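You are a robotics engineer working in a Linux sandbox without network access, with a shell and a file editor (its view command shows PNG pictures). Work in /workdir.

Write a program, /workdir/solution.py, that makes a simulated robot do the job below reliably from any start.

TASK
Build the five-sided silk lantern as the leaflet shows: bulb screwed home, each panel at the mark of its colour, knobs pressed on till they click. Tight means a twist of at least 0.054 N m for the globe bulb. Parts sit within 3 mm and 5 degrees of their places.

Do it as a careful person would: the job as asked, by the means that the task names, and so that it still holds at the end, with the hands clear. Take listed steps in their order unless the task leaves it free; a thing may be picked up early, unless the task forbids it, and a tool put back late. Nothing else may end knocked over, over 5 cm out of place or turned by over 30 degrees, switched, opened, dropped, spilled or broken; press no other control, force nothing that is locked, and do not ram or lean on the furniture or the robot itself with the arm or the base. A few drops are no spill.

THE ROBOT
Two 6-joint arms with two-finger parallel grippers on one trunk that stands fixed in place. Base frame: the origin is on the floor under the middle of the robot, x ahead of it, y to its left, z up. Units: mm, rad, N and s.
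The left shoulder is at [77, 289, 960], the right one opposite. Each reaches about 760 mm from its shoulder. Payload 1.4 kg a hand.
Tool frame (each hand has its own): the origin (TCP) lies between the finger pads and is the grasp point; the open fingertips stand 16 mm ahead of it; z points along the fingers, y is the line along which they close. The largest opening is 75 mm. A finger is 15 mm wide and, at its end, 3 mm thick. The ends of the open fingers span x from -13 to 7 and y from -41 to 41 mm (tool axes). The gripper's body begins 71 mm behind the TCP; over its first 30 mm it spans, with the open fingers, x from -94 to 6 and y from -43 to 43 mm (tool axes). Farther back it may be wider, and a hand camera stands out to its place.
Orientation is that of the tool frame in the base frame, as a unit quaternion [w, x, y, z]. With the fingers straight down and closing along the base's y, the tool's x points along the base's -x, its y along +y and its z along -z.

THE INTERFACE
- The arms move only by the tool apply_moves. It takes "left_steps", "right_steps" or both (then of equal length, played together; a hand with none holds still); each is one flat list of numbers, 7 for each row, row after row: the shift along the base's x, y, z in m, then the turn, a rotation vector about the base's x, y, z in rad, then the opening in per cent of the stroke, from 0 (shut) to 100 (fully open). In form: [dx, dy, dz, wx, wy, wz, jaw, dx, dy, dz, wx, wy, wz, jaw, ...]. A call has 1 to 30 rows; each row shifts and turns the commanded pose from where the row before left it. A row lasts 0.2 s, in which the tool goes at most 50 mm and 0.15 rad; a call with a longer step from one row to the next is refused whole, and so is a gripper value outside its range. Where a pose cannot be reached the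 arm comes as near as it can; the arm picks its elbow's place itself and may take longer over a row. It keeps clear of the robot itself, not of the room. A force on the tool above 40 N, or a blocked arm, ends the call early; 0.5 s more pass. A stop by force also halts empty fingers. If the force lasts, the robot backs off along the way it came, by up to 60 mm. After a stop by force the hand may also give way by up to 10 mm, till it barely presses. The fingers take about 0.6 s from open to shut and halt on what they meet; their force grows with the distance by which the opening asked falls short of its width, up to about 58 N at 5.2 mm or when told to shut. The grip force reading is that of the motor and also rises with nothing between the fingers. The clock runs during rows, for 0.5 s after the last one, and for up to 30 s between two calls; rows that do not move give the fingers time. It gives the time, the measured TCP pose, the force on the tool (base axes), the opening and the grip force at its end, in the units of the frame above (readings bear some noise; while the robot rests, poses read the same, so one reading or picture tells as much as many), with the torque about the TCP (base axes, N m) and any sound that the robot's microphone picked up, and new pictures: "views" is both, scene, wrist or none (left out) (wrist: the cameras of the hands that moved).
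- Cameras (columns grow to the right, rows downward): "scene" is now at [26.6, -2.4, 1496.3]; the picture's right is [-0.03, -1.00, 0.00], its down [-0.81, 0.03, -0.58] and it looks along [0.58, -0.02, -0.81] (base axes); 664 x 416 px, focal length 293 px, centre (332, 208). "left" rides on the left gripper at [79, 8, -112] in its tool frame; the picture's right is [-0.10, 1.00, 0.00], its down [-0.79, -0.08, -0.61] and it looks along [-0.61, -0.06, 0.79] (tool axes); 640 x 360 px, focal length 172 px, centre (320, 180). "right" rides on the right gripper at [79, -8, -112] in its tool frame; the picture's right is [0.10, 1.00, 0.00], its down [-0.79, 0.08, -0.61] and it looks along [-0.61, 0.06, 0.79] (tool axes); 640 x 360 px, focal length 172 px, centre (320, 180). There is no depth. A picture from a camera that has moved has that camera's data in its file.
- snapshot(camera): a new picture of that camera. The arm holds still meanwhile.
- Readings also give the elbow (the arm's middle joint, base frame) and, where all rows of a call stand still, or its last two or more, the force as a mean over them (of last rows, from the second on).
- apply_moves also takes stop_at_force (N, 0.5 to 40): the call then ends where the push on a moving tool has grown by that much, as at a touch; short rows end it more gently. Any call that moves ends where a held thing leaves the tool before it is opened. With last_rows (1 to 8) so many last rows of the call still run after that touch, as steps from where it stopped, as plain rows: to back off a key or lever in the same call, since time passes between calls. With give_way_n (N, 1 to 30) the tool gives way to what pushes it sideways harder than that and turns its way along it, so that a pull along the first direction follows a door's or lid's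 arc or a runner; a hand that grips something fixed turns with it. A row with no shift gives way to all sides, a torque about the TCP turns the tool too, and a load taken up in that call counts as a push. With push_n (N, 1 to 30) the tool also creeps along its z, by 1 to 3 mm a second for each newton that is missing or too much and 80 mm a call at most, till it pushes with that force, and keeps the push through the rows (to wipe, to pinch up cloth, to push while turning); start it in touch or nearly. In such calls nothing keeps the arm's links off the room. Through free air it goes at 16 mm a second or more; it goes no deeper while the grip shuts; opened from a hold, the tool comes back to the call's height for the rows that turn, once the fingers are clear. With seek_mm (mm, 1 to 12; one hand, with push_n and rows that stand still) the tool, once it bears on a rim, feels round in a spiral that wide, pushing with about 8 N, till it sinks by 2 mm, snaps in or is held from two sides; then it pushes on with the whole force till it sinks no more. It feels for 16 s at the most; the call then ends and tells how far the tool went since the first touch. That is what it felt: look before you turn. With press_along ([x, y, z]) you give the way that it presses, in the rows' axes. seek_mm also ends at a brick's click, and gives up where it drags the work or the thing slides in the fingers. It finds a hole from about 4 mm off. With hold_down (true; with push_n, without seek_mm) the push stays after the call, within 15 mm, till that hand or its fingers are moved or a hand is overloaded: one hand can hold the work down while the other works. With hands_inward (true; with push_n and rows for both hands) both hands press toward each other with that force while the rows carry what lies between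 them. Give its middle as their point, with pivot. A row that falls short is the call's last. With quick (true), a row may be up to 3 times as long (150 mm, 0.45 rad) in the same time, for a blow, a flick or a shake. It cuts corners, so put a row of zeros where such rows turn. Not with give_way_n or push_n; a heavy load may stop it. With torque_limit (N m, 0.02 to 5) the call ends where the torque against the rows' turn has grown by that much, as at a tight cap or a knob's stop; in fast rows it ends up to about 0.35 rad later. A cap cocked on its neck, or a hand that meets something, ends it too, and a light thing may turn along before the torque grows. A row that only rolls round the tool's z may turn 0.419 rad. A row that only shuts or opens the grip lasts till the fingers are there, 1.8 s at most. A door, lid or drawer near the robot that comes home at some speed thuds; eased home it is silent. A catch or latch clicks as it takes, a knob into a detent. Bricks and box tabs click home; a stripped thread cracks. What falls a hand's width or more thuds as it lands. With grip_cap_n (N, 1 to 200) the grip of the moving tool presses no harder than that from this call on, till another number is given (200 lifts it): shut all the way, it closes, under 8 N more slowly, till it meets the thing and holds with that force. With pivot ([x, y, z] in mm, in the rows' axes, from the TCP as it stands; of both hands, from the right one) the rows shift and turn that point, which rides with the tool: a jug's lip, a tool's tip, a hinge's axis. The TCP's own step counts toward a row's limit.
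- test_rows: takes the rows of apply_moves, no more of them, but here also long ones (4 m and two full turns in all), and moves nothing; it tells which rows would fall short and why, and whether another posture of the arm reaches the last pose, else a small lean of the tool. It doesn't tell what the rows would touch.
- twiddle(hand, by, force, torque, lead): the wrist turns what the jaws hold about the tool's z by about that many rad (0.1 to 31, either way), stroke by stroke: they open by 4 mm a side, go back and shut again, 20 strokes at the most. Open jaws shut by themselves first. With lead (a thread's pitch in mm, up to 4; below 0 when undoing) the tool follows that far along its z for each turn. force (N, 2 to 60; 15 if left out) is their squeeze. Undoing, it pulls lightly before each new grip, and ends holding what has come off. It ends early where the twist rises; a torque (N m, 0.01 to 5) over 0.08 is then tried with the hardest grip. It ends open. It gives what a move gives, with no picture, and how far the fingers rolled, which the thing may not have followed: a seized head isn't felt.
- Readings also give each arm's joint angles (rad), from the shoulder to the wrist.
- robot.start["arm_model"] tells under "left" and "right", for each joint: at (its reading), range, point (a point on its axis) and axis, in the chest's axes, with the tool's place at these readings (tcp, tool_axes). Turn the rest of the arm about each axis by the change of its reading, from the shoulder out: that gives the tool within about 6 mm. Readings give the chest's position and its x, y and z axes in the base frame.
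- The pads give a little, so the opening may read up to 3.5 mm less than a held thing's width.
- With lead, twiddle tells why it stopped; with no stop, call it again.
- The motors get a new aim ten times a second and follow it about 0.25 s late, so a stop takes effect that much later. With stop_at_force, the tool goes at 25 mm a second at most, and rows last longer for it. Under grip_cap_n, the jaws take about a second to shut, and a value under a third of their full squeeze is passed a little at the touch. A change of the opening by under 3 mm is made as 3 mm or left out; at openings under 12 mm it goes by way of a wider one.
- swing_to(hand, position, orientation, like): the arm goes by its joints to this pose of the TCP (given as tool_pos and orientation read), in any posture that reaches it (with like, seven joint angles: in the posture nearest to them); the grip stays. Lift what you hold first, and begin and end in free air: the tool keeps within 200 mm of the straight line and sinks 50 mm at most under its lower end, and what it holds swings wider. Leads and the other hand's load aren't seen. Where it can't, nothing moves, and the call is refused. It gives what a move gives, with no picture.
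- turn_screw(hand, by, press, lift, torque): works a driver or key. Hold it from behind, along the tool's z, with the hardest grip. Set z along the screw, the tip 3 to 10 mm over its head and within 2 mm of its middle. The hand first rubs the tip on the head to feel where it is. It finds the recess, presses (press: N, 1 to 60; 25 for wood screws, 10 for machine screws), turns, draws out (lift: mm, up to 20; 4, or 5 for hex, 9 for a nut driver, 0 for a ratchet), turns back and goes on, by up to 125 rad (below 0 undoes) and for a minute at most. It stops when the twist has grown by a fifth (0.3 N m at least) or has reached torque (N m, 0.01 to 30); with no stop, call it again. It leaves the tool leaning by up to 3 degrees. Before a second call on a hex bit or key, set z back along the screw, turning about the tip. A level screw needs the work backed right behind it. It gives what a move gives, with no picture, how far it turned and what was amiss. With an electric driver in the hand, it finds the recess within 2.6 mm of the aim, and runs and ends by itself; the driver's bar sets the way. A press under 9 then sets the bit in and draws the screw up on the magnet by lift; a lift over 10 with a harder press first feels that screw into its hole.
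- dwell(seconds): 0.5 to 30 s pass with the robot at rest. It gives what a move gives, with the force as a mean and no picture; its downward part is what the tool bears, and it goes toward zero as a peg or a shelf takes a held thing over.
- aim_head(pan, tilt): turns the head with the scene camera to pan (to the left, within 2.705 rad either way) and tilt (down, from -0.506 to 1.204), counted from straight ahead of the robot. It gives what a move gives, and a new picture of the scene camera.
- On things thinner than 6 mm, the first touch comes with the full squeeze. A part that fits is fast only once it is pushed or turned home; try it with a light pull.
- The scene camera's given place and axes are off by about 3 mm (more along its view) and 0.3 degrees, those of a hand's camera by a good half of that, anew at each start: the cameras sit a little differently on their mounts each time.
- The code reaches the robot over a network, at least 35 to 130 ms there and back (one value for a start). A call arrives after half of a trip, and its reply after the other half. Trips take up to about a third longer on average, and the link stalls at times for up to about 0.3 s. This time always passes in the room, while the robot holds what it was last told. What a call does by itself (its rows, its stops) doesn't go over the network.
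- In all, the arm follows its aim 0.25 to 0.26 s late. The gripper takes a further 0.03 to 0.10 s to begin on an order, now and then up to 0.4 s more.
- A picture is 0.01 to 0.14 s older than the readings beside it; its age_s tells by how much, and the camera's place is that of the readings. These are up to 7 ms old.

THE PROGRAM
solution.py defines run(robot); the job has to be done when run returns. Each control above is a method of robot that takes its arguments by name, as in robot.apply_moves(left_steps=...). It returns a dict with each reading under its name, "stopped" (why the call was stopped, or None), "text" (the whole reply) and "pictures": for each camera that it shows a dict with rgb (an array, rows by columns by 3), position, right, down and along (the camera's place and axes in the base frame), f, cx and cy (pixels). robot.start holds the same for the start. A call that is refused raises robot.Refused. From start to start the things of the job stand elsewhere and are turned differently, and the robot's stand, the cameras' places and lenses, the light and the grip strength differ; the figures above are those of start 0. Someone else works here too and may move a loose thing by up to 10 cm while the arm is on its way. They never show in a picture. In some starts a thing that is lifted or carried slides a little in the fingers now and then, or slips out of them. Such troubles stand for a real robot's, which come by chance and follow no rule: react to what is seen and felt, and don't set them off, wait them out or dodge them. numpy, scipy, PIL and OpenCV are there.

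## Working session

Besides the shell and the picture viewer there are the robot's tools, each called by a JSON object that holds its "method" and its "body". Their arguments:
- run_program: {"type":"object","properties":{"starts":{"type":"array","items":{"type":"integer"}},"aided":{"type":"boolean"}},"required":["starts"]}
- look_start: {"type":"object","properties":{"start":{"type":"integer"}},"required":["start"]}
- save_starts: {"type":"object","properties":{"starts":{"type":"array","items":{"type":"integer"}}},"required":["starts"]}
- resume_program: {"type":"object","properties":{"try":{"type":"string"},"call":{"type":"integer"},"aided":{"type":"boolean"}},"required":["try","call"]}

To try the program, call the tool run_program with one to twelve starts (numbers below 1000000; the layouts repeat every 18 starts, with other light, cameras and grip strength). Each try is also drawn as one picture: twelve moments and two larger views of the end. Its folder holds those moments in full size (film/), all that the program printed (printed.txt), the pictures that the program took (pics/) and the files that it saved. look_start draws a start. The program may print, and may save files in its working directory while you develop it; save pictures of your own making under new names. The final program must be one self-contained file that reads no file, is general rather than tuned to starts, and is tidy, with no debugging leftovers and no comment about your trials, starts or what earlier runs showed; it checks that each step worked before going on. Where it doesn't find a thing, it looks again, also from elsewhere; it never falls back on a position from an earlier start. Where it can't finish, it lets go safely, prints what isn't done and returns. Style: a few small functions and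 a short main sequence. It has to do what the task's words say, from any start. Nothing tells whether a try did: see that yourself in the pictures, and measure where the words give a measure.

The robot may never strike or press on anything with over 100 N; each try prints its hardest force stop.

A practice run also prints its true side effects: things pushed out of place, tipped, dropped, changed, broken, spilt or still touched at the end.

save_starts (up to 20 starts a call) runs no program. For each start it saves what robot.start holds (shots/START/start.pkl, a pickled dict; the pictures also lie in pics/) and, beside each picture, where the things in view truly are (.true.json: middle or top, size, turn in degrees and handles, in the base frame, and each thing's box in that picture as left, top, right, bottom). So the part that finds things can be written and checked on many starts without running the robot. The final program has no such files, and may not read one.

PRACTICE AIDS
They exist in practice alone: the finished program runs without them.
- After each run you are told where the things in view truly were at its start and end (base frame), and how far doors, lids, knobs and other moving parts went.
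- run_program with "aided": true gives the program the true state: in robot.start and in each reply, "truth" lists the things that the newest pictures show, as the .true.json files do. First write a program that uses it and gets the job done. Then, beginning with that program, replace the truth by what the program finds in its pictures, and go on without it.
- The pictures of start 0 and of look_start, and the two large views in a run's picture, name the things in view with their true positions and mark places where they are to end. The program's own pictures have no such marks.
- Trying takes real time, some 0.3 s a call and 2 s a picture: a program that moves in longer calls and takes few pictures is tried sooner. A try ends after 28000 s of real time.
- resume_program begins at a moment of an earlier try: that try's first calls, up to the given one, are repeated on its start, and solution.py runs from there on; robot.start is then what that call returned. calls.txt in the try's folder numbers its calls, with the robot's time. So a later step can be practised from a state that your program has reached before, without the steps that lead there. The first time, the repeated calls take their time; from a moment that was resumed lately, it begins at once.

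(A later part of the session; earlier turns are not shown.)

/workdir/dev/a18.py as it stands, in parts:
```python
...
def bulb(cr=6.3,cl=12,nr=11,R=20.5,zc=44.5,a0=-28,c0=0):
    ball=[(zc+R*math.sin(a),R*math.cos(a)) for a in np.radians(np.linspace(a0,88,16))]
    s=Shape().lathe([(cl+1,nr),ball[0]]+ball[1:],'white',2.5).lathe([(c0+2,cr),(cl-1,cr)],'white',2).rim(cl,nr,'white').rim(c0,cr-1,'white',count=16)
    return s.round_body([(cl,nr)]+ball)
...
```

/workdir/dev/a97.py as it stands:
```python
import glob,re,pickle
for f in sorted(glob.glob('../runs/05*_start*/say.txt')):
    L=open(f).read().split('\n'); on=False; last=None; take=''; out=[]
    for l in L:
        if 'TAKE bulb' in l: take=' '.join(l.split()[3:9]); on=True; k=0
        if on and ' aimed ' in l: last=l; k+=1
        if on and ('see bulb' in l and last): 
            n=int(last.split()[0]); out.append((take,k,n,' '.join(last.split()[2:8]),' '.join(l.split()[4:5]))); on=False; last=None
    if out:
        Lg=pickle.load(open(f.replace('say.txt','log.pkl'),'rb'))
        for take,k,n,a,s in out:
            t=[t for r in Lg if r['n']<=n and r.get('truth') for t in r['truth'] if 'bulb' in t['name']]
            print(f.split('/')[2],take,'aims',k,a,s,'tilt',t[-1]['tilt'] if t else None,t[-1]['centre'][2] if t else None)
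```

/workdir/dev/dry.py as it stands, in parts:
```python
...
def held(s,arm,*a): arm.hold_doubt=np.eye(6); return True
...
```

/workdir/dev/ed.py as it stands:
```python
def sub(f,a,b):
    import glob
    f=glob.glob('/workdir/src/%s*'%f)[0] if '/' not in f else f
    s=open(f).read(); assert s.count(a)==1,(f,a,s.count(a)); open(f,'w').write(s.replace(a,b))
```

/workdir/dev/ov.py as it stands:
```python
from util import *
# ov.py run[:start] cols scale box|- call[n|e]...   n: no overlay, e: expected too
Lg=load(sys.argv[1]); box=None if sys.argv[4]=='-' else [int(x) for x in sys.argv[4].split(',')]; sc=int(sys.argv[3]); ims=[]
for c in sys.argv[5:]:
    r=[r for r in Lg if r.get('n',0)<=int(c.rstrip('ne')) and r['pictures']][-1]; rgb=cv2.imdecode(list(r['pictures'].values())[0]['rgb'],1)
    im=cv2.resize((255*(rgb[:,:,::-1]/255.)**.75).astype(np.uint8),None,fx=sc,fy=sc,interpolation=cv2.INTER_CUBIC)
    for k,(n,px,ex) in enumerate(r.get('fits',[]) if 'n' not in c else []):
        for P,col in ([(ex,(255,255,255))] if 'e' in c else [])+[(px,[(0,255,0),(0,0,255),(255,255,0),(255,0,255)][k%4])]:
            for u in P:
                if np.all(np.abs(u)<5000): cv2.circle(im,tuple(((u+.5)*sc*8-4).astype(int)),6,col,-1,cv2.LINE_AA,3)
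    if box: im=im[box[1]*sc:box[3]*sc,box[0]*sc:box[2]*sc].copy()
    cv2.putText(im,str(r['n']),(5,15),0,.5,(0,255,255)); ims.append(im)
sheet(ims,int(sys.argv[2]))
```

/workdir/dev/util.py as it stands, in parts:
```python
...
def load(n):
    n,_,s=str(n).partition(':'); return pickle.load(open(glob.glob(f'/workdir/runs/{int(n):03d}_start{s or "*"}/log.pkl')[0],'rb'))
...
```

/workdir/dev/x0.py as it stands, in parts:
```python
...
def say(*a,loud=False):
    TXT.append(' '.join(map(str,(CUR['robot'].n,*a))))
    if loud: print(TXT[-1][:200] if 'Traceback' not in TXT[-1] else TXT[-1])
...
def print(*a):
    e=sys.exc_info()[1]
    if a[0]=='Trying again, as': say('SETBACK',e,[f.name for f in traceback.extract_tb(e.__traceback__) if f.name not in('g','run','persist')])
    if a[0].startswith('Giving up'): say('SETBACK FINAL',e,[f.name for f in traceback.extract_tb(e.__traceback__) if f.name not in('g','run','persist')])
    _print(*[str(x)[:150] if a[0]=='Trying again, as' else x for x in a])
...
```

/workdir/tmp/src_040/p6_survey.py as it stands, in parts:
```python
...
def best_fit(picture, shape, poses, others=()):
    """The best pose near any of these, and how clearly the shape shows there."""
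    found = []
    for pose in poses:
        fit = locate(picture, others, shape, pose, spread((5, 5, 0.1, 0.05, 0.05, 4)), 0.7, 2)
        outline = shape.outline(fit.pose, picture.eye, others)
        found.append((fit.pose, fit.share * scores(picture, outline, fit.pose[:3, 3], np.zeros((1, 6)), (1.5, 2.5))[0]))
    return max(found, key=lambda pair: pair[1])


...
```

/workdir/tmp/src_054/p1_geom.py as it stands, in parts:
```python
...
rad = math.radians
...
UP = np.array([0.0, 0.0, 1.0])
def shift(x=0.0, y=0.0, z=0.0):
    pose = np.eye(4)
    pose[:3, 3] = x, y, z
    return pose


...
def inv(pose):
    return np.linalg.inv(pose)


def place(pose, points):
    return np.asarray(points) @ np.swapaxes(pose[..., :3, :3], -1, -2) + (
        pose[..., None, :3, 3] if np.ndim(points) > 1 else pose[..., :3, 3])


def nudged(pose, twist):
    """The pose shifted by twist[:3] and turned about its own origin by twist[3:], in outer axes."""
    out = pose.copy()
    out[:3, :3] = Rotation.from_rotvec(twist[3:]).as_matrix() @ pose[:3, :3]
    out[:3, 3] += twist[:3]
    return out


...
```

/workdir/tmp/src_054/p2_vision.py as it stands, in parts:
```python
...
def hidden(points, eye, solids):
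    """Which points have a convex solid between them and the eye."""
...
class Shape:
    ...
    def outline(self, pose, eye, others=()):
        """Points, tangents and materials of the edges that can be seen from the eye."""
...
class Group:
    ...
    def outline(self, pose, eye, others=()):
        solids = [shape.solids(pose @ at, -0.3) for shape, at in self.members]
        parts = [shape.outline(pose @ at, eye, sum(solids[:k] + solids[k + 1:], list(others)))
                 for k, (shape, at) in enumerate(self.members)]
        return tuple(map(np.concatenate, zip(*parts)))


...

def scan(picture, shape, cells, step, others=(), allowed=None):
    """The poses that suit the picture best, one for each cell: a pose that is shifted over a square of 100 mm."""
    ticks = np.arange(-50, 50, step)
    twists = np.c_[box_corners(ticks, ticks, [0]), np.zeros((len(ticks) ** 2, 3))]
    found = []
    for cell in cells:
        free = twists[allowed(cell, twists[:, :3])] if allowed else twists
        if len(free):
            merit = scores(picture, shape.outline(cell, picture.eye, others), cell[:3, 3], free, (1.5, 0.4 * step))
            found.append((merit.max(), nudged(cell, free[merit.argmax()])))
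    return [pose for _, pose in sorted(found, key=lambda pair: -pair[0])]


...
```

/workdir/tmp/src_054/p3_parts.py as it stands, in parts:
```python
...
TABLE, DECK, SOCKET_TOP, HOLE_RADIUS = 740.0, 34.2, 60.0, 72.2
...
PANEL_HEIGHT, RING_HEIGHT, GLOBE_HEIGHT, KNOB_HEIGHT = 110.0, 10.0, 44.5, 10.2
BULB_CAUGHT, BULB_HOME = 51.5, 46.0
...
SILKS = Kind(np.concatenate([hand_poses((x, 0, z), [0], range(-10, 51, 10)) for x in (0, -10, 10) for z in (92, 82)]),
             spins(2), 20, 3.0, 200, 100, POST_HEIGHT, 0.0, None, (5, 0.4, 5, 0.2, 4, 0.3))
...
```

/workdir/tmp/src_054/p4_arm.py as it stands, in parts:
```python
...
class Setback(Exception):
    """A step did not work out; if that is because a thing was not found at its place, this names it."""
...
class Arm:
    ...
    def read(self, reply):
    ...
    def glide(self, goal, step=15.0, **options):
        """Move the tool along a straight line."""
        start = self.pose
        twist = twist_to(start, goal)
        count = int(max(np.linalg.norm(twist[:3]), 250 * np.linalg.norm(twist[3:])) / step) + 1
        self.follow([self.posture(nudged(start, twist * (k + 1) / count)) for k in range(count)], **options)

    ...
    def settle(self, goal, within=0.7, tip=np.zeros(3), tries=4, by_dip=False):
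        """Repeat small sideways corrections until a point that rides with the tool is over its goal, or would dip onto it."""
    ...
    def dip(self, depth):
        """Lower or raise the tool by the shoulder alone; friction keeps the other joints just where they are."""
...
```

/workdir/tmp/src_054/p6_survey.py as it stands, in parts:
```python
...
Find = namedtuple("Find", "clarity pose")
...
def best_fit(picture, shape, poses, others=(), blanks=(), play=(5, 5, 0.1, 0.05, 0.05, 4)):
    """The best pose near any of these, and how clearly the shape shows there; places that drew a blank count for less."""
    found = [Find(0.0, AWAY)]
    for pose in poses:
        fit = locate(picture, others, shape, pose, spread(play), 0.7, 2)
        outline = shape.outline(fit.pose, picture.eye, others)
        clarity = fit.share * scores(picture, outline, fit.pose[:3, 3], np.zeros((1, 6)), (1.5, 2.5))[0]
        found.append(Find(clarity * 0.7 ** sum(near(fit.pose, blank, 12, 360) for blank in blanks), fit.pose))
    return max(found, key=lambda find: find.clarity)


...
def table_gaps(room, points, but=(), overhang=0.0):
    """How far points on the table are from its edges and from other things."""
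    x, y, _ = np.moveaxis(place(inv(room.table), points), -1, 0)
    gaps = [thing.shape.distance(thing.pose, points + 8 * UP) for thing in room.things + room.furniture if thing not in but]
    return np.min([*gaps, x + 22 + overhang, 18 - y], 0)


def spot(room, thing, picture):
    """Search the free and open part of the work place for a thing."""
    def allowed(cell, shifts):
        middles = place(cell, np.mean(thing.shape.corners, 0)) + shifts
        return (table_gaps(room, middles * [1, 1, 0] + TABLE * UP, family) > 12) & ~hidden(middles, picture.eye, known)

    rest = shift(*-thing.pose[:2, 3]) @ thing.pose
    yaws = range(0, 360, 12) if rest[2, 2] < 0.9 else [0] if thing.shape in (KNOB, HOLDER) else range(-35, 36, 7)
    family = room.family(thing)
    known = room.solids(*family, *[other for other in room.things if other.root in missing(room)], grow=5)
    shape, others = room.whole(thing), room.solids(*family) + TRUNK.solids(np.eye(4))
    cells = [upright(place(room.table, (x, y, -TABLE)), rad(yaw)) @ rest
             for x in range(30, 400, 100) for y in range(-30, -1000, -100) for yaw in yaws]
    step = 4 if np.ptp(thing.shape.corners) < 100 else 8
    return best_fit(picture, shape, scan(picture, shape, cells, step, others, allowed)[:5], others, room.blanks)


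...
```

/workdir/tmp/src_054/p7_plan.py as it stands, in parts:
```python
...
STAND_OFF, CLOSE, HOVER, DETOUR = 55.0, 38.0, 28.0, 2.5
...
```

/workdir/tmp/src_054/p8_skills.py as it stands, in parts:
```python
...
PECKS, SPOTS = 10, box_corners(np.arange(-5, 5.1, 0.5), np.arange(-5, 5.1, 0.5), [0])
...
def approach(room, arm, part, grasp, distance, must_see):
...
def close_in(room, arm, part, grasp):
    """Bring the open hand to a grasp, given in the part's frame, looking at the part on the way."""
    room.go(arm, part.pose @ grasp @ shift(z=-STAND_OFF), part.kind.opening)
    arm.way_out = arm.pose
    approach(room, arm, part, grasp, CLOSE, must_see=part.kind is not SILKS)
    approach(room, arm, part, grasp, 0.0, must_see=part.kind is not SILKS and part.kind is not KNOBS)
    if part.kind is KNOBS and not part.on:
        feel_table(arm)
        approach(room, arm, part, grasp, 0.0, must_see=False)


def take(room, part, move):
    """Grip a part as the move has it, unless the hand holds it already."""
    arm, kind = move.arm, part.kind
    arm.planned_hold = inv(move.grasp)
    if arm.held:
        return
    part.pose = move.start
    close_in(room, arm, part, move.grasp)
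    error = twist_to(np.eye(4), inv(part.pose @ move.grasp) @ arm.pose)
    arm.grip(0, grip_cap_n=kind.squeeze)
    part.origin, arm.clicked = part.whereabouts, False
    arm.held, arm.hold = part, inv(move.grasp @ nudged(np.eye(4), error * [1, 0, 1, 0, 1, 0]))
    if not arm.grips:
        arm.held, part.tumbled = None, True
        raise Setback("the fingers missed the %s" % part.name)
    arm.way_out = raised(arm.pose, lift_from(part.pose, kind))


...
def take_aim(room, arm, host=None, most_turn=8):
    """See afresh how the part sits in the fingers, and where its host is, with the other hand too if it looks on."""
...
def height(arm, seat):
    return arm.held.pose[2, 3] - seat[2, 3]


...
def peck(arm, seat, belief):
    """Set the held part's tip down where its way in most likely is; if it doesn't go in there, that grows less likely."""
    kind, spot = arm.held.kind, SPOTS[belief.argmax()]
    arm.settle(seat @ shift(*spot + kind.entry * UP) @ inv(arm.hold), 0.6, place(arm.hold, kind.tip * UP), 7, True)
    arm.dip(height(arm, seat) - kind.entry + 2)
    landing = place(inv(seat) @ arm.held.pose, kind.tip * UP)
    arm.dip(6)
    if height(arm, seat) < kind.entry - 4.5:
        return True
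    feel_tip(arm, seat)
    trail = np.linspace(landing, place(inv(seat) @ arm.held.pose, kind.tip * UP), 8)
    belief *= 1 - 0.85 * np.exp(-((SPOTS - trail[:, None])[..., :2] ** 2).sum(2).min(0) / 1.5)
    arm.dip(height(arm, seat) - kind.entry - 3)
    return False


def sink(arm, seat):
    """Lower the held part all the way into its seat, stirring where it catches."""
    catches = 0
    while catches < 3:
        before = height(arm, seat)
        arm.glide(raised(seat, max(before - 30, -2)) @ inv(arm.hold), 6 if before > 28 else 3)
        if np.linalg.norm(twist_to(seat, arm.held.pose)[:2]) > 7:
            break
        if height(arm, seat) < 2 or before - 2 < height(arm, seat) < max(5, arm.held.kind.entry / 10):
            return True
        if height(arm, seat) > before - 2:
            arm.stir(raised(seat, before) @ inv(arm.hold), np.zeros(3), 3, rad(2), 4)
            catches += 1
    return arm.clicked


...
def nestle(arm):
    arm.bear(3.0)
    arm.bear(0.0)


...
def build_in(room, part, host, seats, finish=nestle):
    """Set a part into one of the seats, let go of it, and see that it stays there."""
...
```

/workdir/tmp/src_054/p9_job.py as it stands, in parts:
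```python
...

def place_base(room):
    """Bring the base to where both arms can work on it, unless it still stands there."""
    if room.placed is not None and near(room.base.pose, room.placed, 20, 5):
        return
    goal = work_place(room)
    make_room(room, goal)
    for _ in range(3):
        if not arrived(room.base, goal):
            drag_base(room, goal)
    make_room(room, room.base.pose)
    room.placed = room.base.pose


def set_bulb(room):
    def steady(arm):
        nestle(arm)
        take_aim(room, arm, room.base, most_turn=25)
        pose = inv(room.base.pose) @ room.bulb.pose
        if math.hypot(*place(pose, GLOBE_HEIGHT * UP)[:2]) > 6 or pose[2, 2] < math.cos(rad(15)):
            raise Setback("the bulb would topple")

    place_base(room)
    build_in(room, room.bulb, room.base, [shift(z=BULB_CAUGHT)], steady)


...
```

```bash
cd /workdir/dev; python a97.py; cat a101.py; cat ../src/p1*.py | sed -n 1,90p
```

```text
050_start1 left cost 0.8 lean 24 50 aims 2 [0.6 0.1 1.6 -0.3 -1.1 0.4] 41/0.73 tilt 0 824.0
050_start13 left cost 0.8 lean 39 40 aims 2 [-0.4 -1.6 0.4 -1.6 0.8 -0.4] 40/0.70 tilt 0 824.0
050_start29 left cost 0.6 lean 30 40 aims 2 [1.0 0.7 1.9 -0.1 -1.4 1.5] 42/0.71 tilt 0 824.0
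050_start4 left cost 0.6 lean 33 40 aims 2 [2.7 -0.1 2.0 0.3 -2.5 0.5] 40/0.71 tilt 0 824.0
052_start36 left cost 0.9 lean 33 50 aims 2 [-2.1 0.1 1.6 0.3 2.4 -2.1] 30/0.53 tilt 0 824.0
052_start41 right cost 0.5 lean 31 40 aims 2 [-0.0 -0.2 2.0 -0.1 -0.0 0.4] 40/0.98 tilt 0 824.0
052_start44 left cost 0.6 lean 31 40 aims 2 [0.0 0.5 2.0 0.9 0.1 0.8] 41/1.00 tilt 0 824.0
052_start47 left cost 0.6 lean 30 40 aims 2 [0.6 1.5 3.1 1.4 -1.9 -0.9] 37/0.65 tilt 0 824.0
052_start48 left cost 0.9 lean 33 50 aims 8 [58.9 -165.4 -18.5 -75.1 -31.0 -89.7] 46/0.81 tilt 62 782.0
052_start48 left cost 0.9 lean 42 30 aims 2 [1.1 -0.2 1.8 -0.2 -1.5 1.2] 35/0.85 tilt 0 824.0
052_start50 left cost 0.7 lean 24 50 aims 2 [-2.3 0.6 0.9 0.6 2.7 2.9] 38/0.67 tilt 0 824.0
052_start52 left cost 0.6 lean 30 40 aims 2 [1.7 0.1 1.6 -0.2 -2.0 -1.2] 39/0.95 tilt 0 824.0
053_start54 left cost 0.7 lean 24 50 aims 2 [-0.3 0.6 1.1 0.5 0.5 1.9] 30/0.53 tilt 0 824.0
053_start55 left cost 0.9 lean 33 50 aims 2 [2.2 0.9 0.8 1.6 -2.7 -1.6] 44/0.79 tilt 0 824.0
053_start57 left cost 0.8 lean 40 30 aims 2 [1.1 0.5 1.6 -0.0 -1.6 0.6] 40/0.98 tilt 0 824.0
053_start58 right cost 0.5 lean 40 30 aims 2 [0.4 0.3 1.6 -0.2 -0.7 0.9] 37/0.90 tilt 0 824.0
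053_start60 left cost 0.7 lean 33 40 aims 2 [-0.4 1.2 1.4 0.9 0.4 -0.9] 39/0.70 tilt 0 824.0
053_start61 left cost 0.6 lean 42 30 aims 2 [-0.5 0.8 1.3 0.8 1.0 0.4] 36/0.88 tilt 0 824.0
053_start63 left cost 0.8 lean 24 50 aims 2 [3.4 1.2 1.0 2.1 -3.3 0.7] 37/0.66 tilt 0 824.0
053_start64 left cost 0.6 lean 30 40 aims 2 [0.8 -0.5 1.4 -0.4 -0.5 -1.0] 38/0.93 tilt 0 824.0
053_start66 left cost 0.9 lean 33 50 aims 3 [3.2 -1.2 0.7 -1.2 -3.6 -2.1] 55/0.89 tilt 0 824.0
053_start67 left cost 0.8 lean 39 40 aims 2 [1.9 0.9 0.8 2.0 -2.4 -1.6] 36/0.63 tilt 0 824.0
053_start69 left cost 1.2 lean 10 60 aims 3 [0.4 0.1 1.9 0.4 1.1 -0.4] 35/0.61 tilt 0 824.0
053_start71 left cost 0.5 lean 31 40 aims 2 [-1.3 -0.0 1.7 0.4 2.1 0.1] 38/0.67 tilt 0 824.0
054_start72 left cost 0.9 lean 33 50 aims 2 [0.2 0.8 1.6 1.4 0.3 -1.2] 25/0.44 tilt 0 824.0
054_start73 left cost 0.9 lean 33 50 aims 2 [4.1 2.0 0.5 3.1 -4.3 -0.4] 41/0.73 tilt 0 824.0
054_start74 left cost 0.7 lean 42 30 aims 2 [1.0 0.8 1.1 0.4 -0.5 1.0] 41/1.00 tilt 0 824.0
054_start76 left cost 0.5 lean 30 40 aims 2 [0.8 1.6 1.1 2.3 -1.0 -0.2] 34/0.61 tilt 0 824.0
054_start77 right cost 0.6 lean 32 40 aims 2 [0.0 -0.1 1.6 -0.2 -0.3 -0.2] 40/0.98 tilt 0 824.0
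054_start80 left cost 0.6 lean 31 40 aims 2 [0.8 -1.5 2.5 -0.2 0.9 0.1] 40/0.98 tilt 5 825.0
054_start83 left cost 0.6 lean 30 40 aims 2 [2.4 0.4 0.6 1.0 -3.4 2.4] 59/0.98 tilt 0 824.0
054_start84 left cost 0.9 lean 33 50 aims 2 [0.0 -3.8 2.6 -1.6 2.1 1.4] 54/0.89 tilt 6 826.0
054_start86 left cost 0.8 lean 24 50 aims 2 [-1.9 0.7 0.4 0.2 2.6 1.2] 46/0.81 tilt 0 824.0
054_start88 left cost 0.7 lean 31 40 aims 2 [-1.8 5.3 2.8 1.4 0.7 -0.2] 7/0.17 tilt 8 826.0
054_start89 left cost 0.5 lean 30 40 aims 2 [-1.4 2.2 1.6 1.4 1.0 -0.7] 35/0.62 tilt 0 824.0
054_start90 left cost 0.9 lean 33 50 aims 2 [-4.4 -0.5 1.3 -0.3 5.9 -1.6] 26/0.46 tilt 0 824.0
from util import *
import util
from a33 import fake_room
def head_room(run):
    L=load(run); r=next(r for r in L if r['call']=='aim_head')
    class R:
        Refused=Exception; start=L[0]
        def aim_head(s,**k):
            d=dict(r['pictures']['scene']); d['rgb']=cv2.imdecode(d['rgb'],1); return dict(r,pictures=dict(scene=d))
    room=Room(R()); room.parked={'left','right'}
    for a in room.arms: a.read([x for x in L[:r['n']+1] if 'left_tool_pos' in x][-1])
    return room,r
if __name__=='__main__':
    room,r=head_room(sys.argv[1]); _bf=util.best_fit
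    def bf(picture,shape,poses,*a,**k):
        if getattr(shape,'members',[[0]])[0][0] is BULB:
            for p in poses: f=_bf(picture,shape,[p],*a,**k); print(p[:3,3],round(math.degrees(heading(p[:3,2]))),'->',f.pose[:3,3],round(math.degrees(heading(f.pose[:3,2]))),'%.2f'%f.clarity)
        return _bf(picture,shape,poses,*a,**k)
    util.best_fit=bf; survey(room); print([t for t in r['truth'] if 'bulb' in t['name']]); print(room.table[:3,3])
import contextlib
import copy
import itertools
import math
from collections import namedtuple

import cv2
import numpy as np
from scipy.linalg import block_diag
from scipy.sparse.csgraph import dijkstra
from scipy.spatial import ConvexHull
from scipy.spatial.transform import Rotation

# ---------------------------------------------------------------- geometry (mm, rad, 4x4 poses)

rad = math.radians
FIFTH = 2 * math.pi / 5
UP = np.array([0.0, 0.0, 1.0])


def shift(x=0.0, y=0.0, z=0.0):
    pose = np.eye(4)
    pose[:3, 3] = x, y, z
    return pose


def turn(axis, angle):
    """Turn about x, y or z (0, 1, 2); an array of angles gives an array of poses."""
    i, j = (axis + 1) % 3, (axis + 2) % 3
    pose = np.tile(np.eye(4), np.shape(angle) + (1, 1))
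    pose[..., i, i] = pose[..., j, j] = np.cos(angle)
    pose[..., j, i] = np.sin(angle)
    pose[..., i, j] = -np.sin(angle)
    return pose


def inv(pose):
    return np.linalg.inv(pose)


def place(pose, points):
    return np.asarray(points) @ np.swapaxes(pose[..., :3, :3], -1, -2) + (
        pose[..., None, :3, 3] if np.ndim(points) > 1 else pose[..., :3, 3])


def nudged(pose, twist):
    """The pose shifted by twist[:3] and turned about its own origin by twist[3:], in outer axes."""
    out = pose.copy()
    out[:3, :3] = Rotation.from_rotvec(twist[3:]).as_matrix() @ pose[:3, :3]
    out[:3, 3] += twist[:3]
    return out


def twist_to(a, b):
    return np.r_[b[:3, 3] - a[:3, 3], Rotation.from_matrix(b[:3, :3] @ a[:3, :3].T).as_rotvec()]


def near(a, b, distance, degrees):
    return np.all(np.linalg.norm(twist_to(a, b).reshape(2, 3), axis=1) < [distance, rad(degrees)])


def raised(pose, height):
    return shift(z=height) @ pose


def unit(v):
    return v / np.maximum(np.linalg.norm(v, axis=-1, keepdims=True), 1e-9)


def heading(v):
    return math.atan2(v[1], v[0])


def wrapped(angle, period=2 * math.pi):
    return (angle + period / 2) % period - period / 2


def upright(point, yaw=0.0):
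    return shift(*point) @ turn(2, yaw)


def set_down(pose):
    """The pose made level, on the table."""
    return upright((*pose[:2, 3], TABLE), heading(pose[:3, 0]))


def spins(count):
    return turn(2, 2 * math.pi * np.arange(count) / count)
```

```bash
cd /workdir/dev; cat > t.py <<'EOF'
from ed import sub
sub('p2','''def scan(picture, shape, cells, step, others=(), allowed=None):''','''def scan(picture, shape, cells, step, allowed=None):''')
sub('p2','''shape.outline(cell, picture.eye, others), cell[:3, 3], free''','''shape.outline(cell, picture.eye), cell[:3, 3], free''')
sub('p6','''    """The best pose near any of these, and how clearly the shape shows there; places that drew a blank count for less."""''',
'''    """The best pose near any of these, and how clearly the shape shows there.

    Places where it would be mostly hidden count for less, and so do those that have drawn a blank."""''')
sub('p6','''        found.append(Find(clarity * 0.7 **''','''        clarity *= min(2 * len(outline[0]) / len(shape.outline(fit.pose, picture.eye)[0]), 1)
        found.append(Find(clarity * 0.7 **''')
sub('p6','''        middles = place(cell, np.mean(thing.shape.corners, 0)) + shifts
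        return (table_gaps(room, middles * [1, 1, 0] + TABLE * UP, family) > 12) & ~hidden(middles, picture.eye, known)

    rest = shift(*-thing.pose[:2, 3]) @ thing.pose
''','''        points = place(cell, middle) + shifts
        return (table_gaps(room, points * [1, 1, 0] + TABLE * UP, family) > 12) & ~hidden(points, picture.eye, known)

    rest, middle = shift(*-thing.pose[:2, 3]) @ thing.pose, np.mean(thing.shape.corners, 0)
''')
sub('p6','''    step = 4 if np.ptp(thing.shape.corners) < 100 else 8
    return best_fit(picture, shape, scan(picture, shape, cells, step, others, allowed)[:5], others, room.blanks)''',
'''    poses = scan(picture, shape, cells, 4 if np.ptp(thing.shape.corners) < 100 else 8, allowed)
    middles = np.array([place(pose, middle) for pose in poses])
    varied = [pose for k, pose in enumerate(poses) if (np.linalg.norm(middles[:k] - middles[k], axis=1) < 30).sum() < 3]
    return best_fit(picture, shape, varied[:6], others, room.blanks)''')
# close_in
sub('p8','''    arm.way_out = arm.pose
    approach(room, arm, part, grasp, CLOSE, must_see=part.kind is not SILKS)
''','''    arm.way_out = arm.pose
    for distance in (STAND_OFF, CLOSE) if part.kind is SILKS else (CLOSE,):
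        approach(room, arm, part, grasp, distance, must_see=part.kind is not SILKS)
''')
sub('p8','''raise Setback("the fingers missed the %s" % part.name)''','''raise Setback("the fingers missed the %s" % part.name, part if part.racked else None)''')
sub('p8','''    kind, spot = arm.held.kind, SPOTS[belief.argmax()]
''','''    kind, spot = arm.held.kind, SPOTS[belief.argmax()]
    if height(arm, seat) < kind.entry + 1.5:
        arm.dip(height(arm, seat) - kind.entry - 4)
''')
sub('p8','''arm.held.pose)[:2]) > 7:''','''arm.held.pose)[:2]) > 5:''')
sub('p9','''    def steady(arm):
        nestle(arm)
        take_aim(room, arm, room.base, most_turn=25)
        pose = inv(room.base.pose) @ room.bulb.pose
        if math.hypot(*place(pose, GLOBE_HEIGHT * UP)[:2]) > 6 or pose[2, 2] < math.cos(rad(15)):
            raise Setback("the bulb would topple")

    place_base(room)
    build_in(room, room.bulb, room.base, [shift(z=BULB_CAUGHT)], steady)
''','''    place_base(room)
    build_in(room, room.bulb, room.base, [shift(z=BULB_CAUGHT)], lambda arm: straighten_bulb(room, arm))
''')
sub('p9','''def set_bulb(room):''','''def straighten_bulb(room, arm):
    """The thread catches only an upright bulb: with its cap in the socket, swing its globe over the socket."""
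    for allowed in (1.5, 1.5, 2.0, 3.0):
        nestle(arm)
        take_aim(room, arm, room.base, most_turn=25)
        seat = room.base.pose @ shift(z=BULB_CAUGHT)
        lean = np.cross(place(room.bulb.pose, GLOBE_HEIGHT * UP) - seat[:3, 3], UP)
        if np.linalg.norm(lean) > 8 or room.bulb.pose[2, 2] < math.cos(rad(15)):
            break
        if np.linalg.norm(lean) < allowed:
            return
        goal = nudged(seat, np.r_[0, 0, 0, lean / GLOBE_HEIGHT]) @ inv(seat) @ arm.pose
        arm.glide(goal, 3)
        arm.settle(goal, 0.6)
    raise Setback("the bulb would topple")


def set_bulb(room):''')
EOF
python t.py; cat ed.py; grep -n "peck\|glide \[" ../runs/054_start7[2-7]/say.txt | head -0; python - <<'EOF'
import glob,re
# heights at 'aimed' just before the peck's settle, relative to entry
ent={'bulb':8.5,'post':14,'panel':111.7,'ring':18.2,'knob':8.2}
from collections import defaultdict
H=defaultdict(list)
for f in sorted(glob.glob('../runs/05[234]_start*/say.txt')):
    L=open(f).read().split('\n'); k=None; prev=''
    for l in L:
        m=re.match(r'\d+ (TAKE|HOLDING) (?:\w+ )?(bulb|post|panel|ring|knob) ',l)
        if m: k=m[2]
        if ' aimed ' in l and k:
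            z=float(l.split('[')[1].split(']')[0].split()[2])-ent[k]
            if z>-7 and not(k=='bulb' and z<-4): H[k].append(round(z,1))
import numpy as np
for k,v in H.items(): v=np.array(v); print(k,len(v),np.percentile(v,[0,1,5,25,50,75]).round(1),(v<1.5).sum())
EOF
```

```text
def sub(f,a,b):
    import glob
    f=glob.glob('/workdir/src/%s*'%f)[0] if '/' not in f else f
    s=open(f).read(); assert s.count(a)==1,(f,a,s.count(a)); open(f,'w').write(s.replace(a,b))
bulb 41 [-0.6  0.6  2.6  4.4  6.4  8.1] 1
post 180 [-1.1 -0.3  1.1  4.7  6.2  7.4] 11
panel 191 [-1.2  0.1  1.2  2.5  3.9  6. ] 13
ring 37 [-0.3 -0.3  0.1  1.1  2.5  4.5] 12
knob 188 [-3.3 -2.1  0.2  2.   5.2  7.1] 37
```

```bash
cd /workdir; grep -n "left the tool" runs/0[345]*_start*/say.txt | cut -c1-110 | grep -v SETBACK; awk '/left the tool/{f=1} f&&n<40{print; n++}' runs/054_start84/say.txt | cut -c1-200
```

```text
runs/032_start1/say.txt:40:131   [apply_moves] stopped in row 5 (right hand): the held thing left the tool; th
runs/036_start3/say.txt:18:32   [apply_moves] stopped in row 19 (right hand): the held thing left the tool; th
runs/038_start10/say.txt:310:517   [apply_moves] stopped in row 3 (left hand): the held thing left the tool; t
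runs/038_start10/say.txt:335:552   [apply_moves] stopped in row 6 (left hand): the held thing left the tool; t
runs/038_start10/say.txt:364:593   [apply_moves] stopped in row 3 (right hand): the held thing left the tool; 
runs/040_start10/say.txt:340:518   [apply_moves] stopped in row 5 (left hand): the held thing left the tool; t
runs/042_start5/say.txt:344:566   [apply_moves] stopped in row 11 (left hand): the held thing left the tool; t
runs/045_start14/say.txt:439:647   [apply_moves] stopped in row 6 (right hand): the held thing left the tool; 
runs/045_start16/say.txt:190:305   [apply_moves] stopped in row 6 (right hand): the held thing left the tool; 
runs/048_start29/say.txt:368:512   [apply_moves] stopped in row 5 (right hand): the held thing left the tool; 
runs/048_start29/say.txt:494:700   [apply_moves] stopped in row 7 (right hand): the held thing left the tool; 
runs/052_start48/say.txt:529:741   [apply_moves] stopped in row 10 (left hand): the held thing left the tool; 
runs/052_start48/say.txt:549:779   [apply_moves] stopped in row 11 (left hand): the held thing left the tool; 
runs/052_start50/say.txt:344:495   [apply_moves] stopped in row 5 (left hand): the held thing left the tool; t
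runs/052_start50/say.txt:436:641   [apply_moves] stopped in row 7 (right hand): the held thing left the tool; 
runs/054_start72/say.txt:26:28   [apply_moves] stopped in row 7 (right hand): the held thing left the tool; th
runs/054_start72/say.txt:33:49   [apply_moves] stopped in row 8 (right hand): the held thing left the tool; th
runs/054_start72/say.txt:40:66   [apply_moves] stopped in row 11 (right hand): the held thing left the tool; t
runs/054_start72/say.txt:52:90   [apply_moves] stopped in row 11 (right hand): the held thing left the tool; t
runs/054_start84/say.txt:163:287   [apply_moves] stopped in row 6 (right hand): the held thing left the tool; 
287   [apply_moves] stopped in row 6 (right hand): the held thing left the tool; the commanded pose is now the measured one stopped in row 6 (right hand): the held thing left the tool; the commanded p
287 SETBACK the right arm was stopped: stopped in row 6 (right hand): the held thing left the tool; the commanded pose is now the measured one ['set_post', 'build_in', 'bring', 'put', 'withdraw', 'gli
291 TAKE post right cost 0.4 lean 10 10 [443.1 -201.6 758.2]
293     r see post rack 240/0.58 [-0.0 -0.7 0.6 0.1 0.0 -0.0] 
293     r see post 16/0.16 [-1.2 0.0 -0.0 -0.5 -2.8 -0.1] BAD
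293 SETBACK the post is not where it was ['set_post', 'build_in', 'bring', 'take', 'close_in', 'approach', 'sight']
297   spot post rack [437.6 -156.4 740.4] 0.20
297 TAKE post right cost 0.5 lean 10 10 [443.1 -202.5 758.2]
299     r see post rack 314/0.60 [1.2 -0.7 0.5 0.0 -0.3 -0.2] 
299     r see post 12/0.12 [0.8 -1.2 0.0 -1.1 -6.3 -0.1] BAD
299 SETBACK the post is not where it was ['set_post', 'build_in', 'bring', 'take', 'close_in', 'approach', 'sight']
303   spot post rack [437.5 -156.3 740.4] 0.19
303 TAKE post right cost 0.8 lean 20 20 [442.5 -203.1 758.2]
305     r see post rack 256/0.71 [-0.8 1.4 -1.1 0.0 0.3 0.2] 
305     r see post 21/0.26 [-3.4 -2.1 -0.1 3.2 -4.9 -0.2] BAD
305 SETBACK the post is not where it was ['set_post', 'build_in', 'bring', 'take', 'close_in', 'approach', 'sight']
309   spot post rack [437.5 -156.4 740.4] 0.19
309 TAKE post right cost 0.8 lean 10 10 [443.1 -202.4 758.2]
311     r see post rack 298/0.60 [-0.0 -0.4 0.8 0.1 -0.1 -0.0] 
311     r see post 16/0.16 [0.4 -1.7 0.0 -0.7 -4.9 -0.0] BAD
311 SETBACK the post is not where it was ['set_post', 'build_in', 'bring', 'take', 'close_in', 'approach', 'sight']
315   spot post rack [437.5 -156.4 740.4] 0.20
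315 TAKE post right cost 1.0 lean 10 10 [442.6 -202.8 758.2]
317     r see post rack 348/0.68 [0.4 -0.2 0.0 -0.0 -0.2 -0.2] 
317     r see post 9/0.10 [0.7 0.3 0.0 -0.8 -0.6 0.0] BAD
317 SETBACK the post is not where it was ['set_post', 'build_in', 'bring', 'take', 'close_in', 'approach', 'sight']
321   spot post rack [437.5 -156.4 740.4] 0.19
321 TAKE post right cost 1.0 lean 20 20 [442.1 -202.8 758.2]
323     r see post rack 257/0.69 [0.2 0.4 -0.3 -0.0 0.2 0.1] 
323     r see post 14/0.20 [-4.4 -3.8 -0.1 2.8 -2.1 -0.3] BAD
323 SETBACK the post is not where it was ['set_post', 'build_in', 'bring', 'take', 'close_in', 'approach', 'sight']
327   spot post rack [437.5 -156.4 740.4] 0.19
327 TAKE post right cost 1.1 lean 10 10 [443.2 -202.5 758.2]
329     r see post rack 291/0.58 [-0.6 -0.5 0.3 -0.0 0.0 0.1] 
329     r see post 16/0.15 [0.9 -1.7 0.0 -0.8 -7.0 -0.1] BAD
329 SETBACK the post is not where it was ['set_post', 'build_in', 'bring', 'take', 'close_in', 'approach', 'sight']
333   spot post rack [437.5 -156.4 740.4] 0.20
333 TAKE post right cost 1.2 lean 10 10 [443.0 -202.7 758.2]
335     r see post rack 355/0.69 [-0.5 0.1 -0.4 -0.0 -0.1 -0.1] 
335     r see post 6/0.07 [0.9 0.2 0.0 0.1 0.3 0.0] BAD
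```

```bash
cd /workdir/dev; cat > a103.py <<'EOF'
from util import *
L=load('54:84')
for r in L:
    if r.get('truth') and 280<r['n']<300:
        print(r['n'],r['call'],[(t['name'][-12:],t['centre'],t['yaw'],t.get('tilt'),t.get('size')) for t in r['truth'] if 'post' in t['name'] and t['centre'][1]<-170 and t['centre'][1]>-230])
EOF
python a103.py; python ov.py 54:84 2 2 - 293n 299n 305n 311n; cp ../tmp/a.png ../tmp/b.png
```

```text
281 snapshot [('grooved post', [445.0, -205.0, 816.0], -172.0, 0, [23.0, 23.0, 144.0])]
282 apply_moves [('grooved post', [445.0, -205.0, 816.0], -172.0, 0, [23.0, 23.0, 144.0])]
283 apply_moves [('grooved post', [445.0, -205.0, 816.0], -172.0, 0, [23.0, 23.0, 144.0])]
284 snapshot [('grooved post', [445.0, -205.0, 816.0], -172.0, 0, [23.0, 23.0, 144.0])]
285 apply_moves [('grooved post', [445.0, -205.0, 816.0], -172.0, 0, [23.0, 23.0, 144.0])]
286 apply_moves [('grooved post', [445.0, -205.0, 816.0], -172.0, 0, [23.0, 23.0, 144.0])]
287 apply_moves [('grooved post', [422.0, -209.0, 819.0], -162.0, 26, [23.0, 23.0, 144.0])]
288 swing_to [('grooved post', [422.0, -209.0, 819.0], -162.0, 26, [23.0, 23.0, 144.0])]
289 swing_to [('grooved post', [422.0, -209.0, 819.0], -162.0, 26, [23.0, 23.0, 144.0])]
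290 apply_moves [('grooved post', [422.0, -209.0, 819.0], -162.0, 26, [23.0, 23.0, 144.0])]
291 apply_moves [('grooved post', [422.0, -209.0, 819.0], -162.0, 26, [23.0, 23.0, 144.0])]
292 apply_moves [('grooved post', [422.0, -209.0, 819.0], -162.0, 26, [23.0, 23.0, 144.0])]
293 snapshot [('grooved post', [422.0, -209.0, 819.0], -162.0, 26, [23.0, 23.0, 144.0])]
294 apply_moves [('grooved post', [422.0, -209.0, 819.0], -162.0, 26, [23.0, 23.0, 144.0])]
295 apply_moves [('grooved post', [422.0, -209.0, 819.0], -162.0, 26, [23.0, 23.0, 144.0])]
296 apply_moves [('grooved post', [422.0, -209.0, 819.0], -162.0, 26, [23.0, 23.0, 144.0])]
297 aim_head [('grooved post', [422.0, -209.0, 819.0], -162.0, 26, [23.0, 23.0, 144.0])]
298 apply_moves [('grooved post', [422.0, -209.0, 819.0], -162.0, 26, [23.0, 23.0, 144.0])]
299 snapshot [('grooved post', [422.0, -209.0, 819.0], -162.0, 26, [23.0, 23.0, 144.0])]
```

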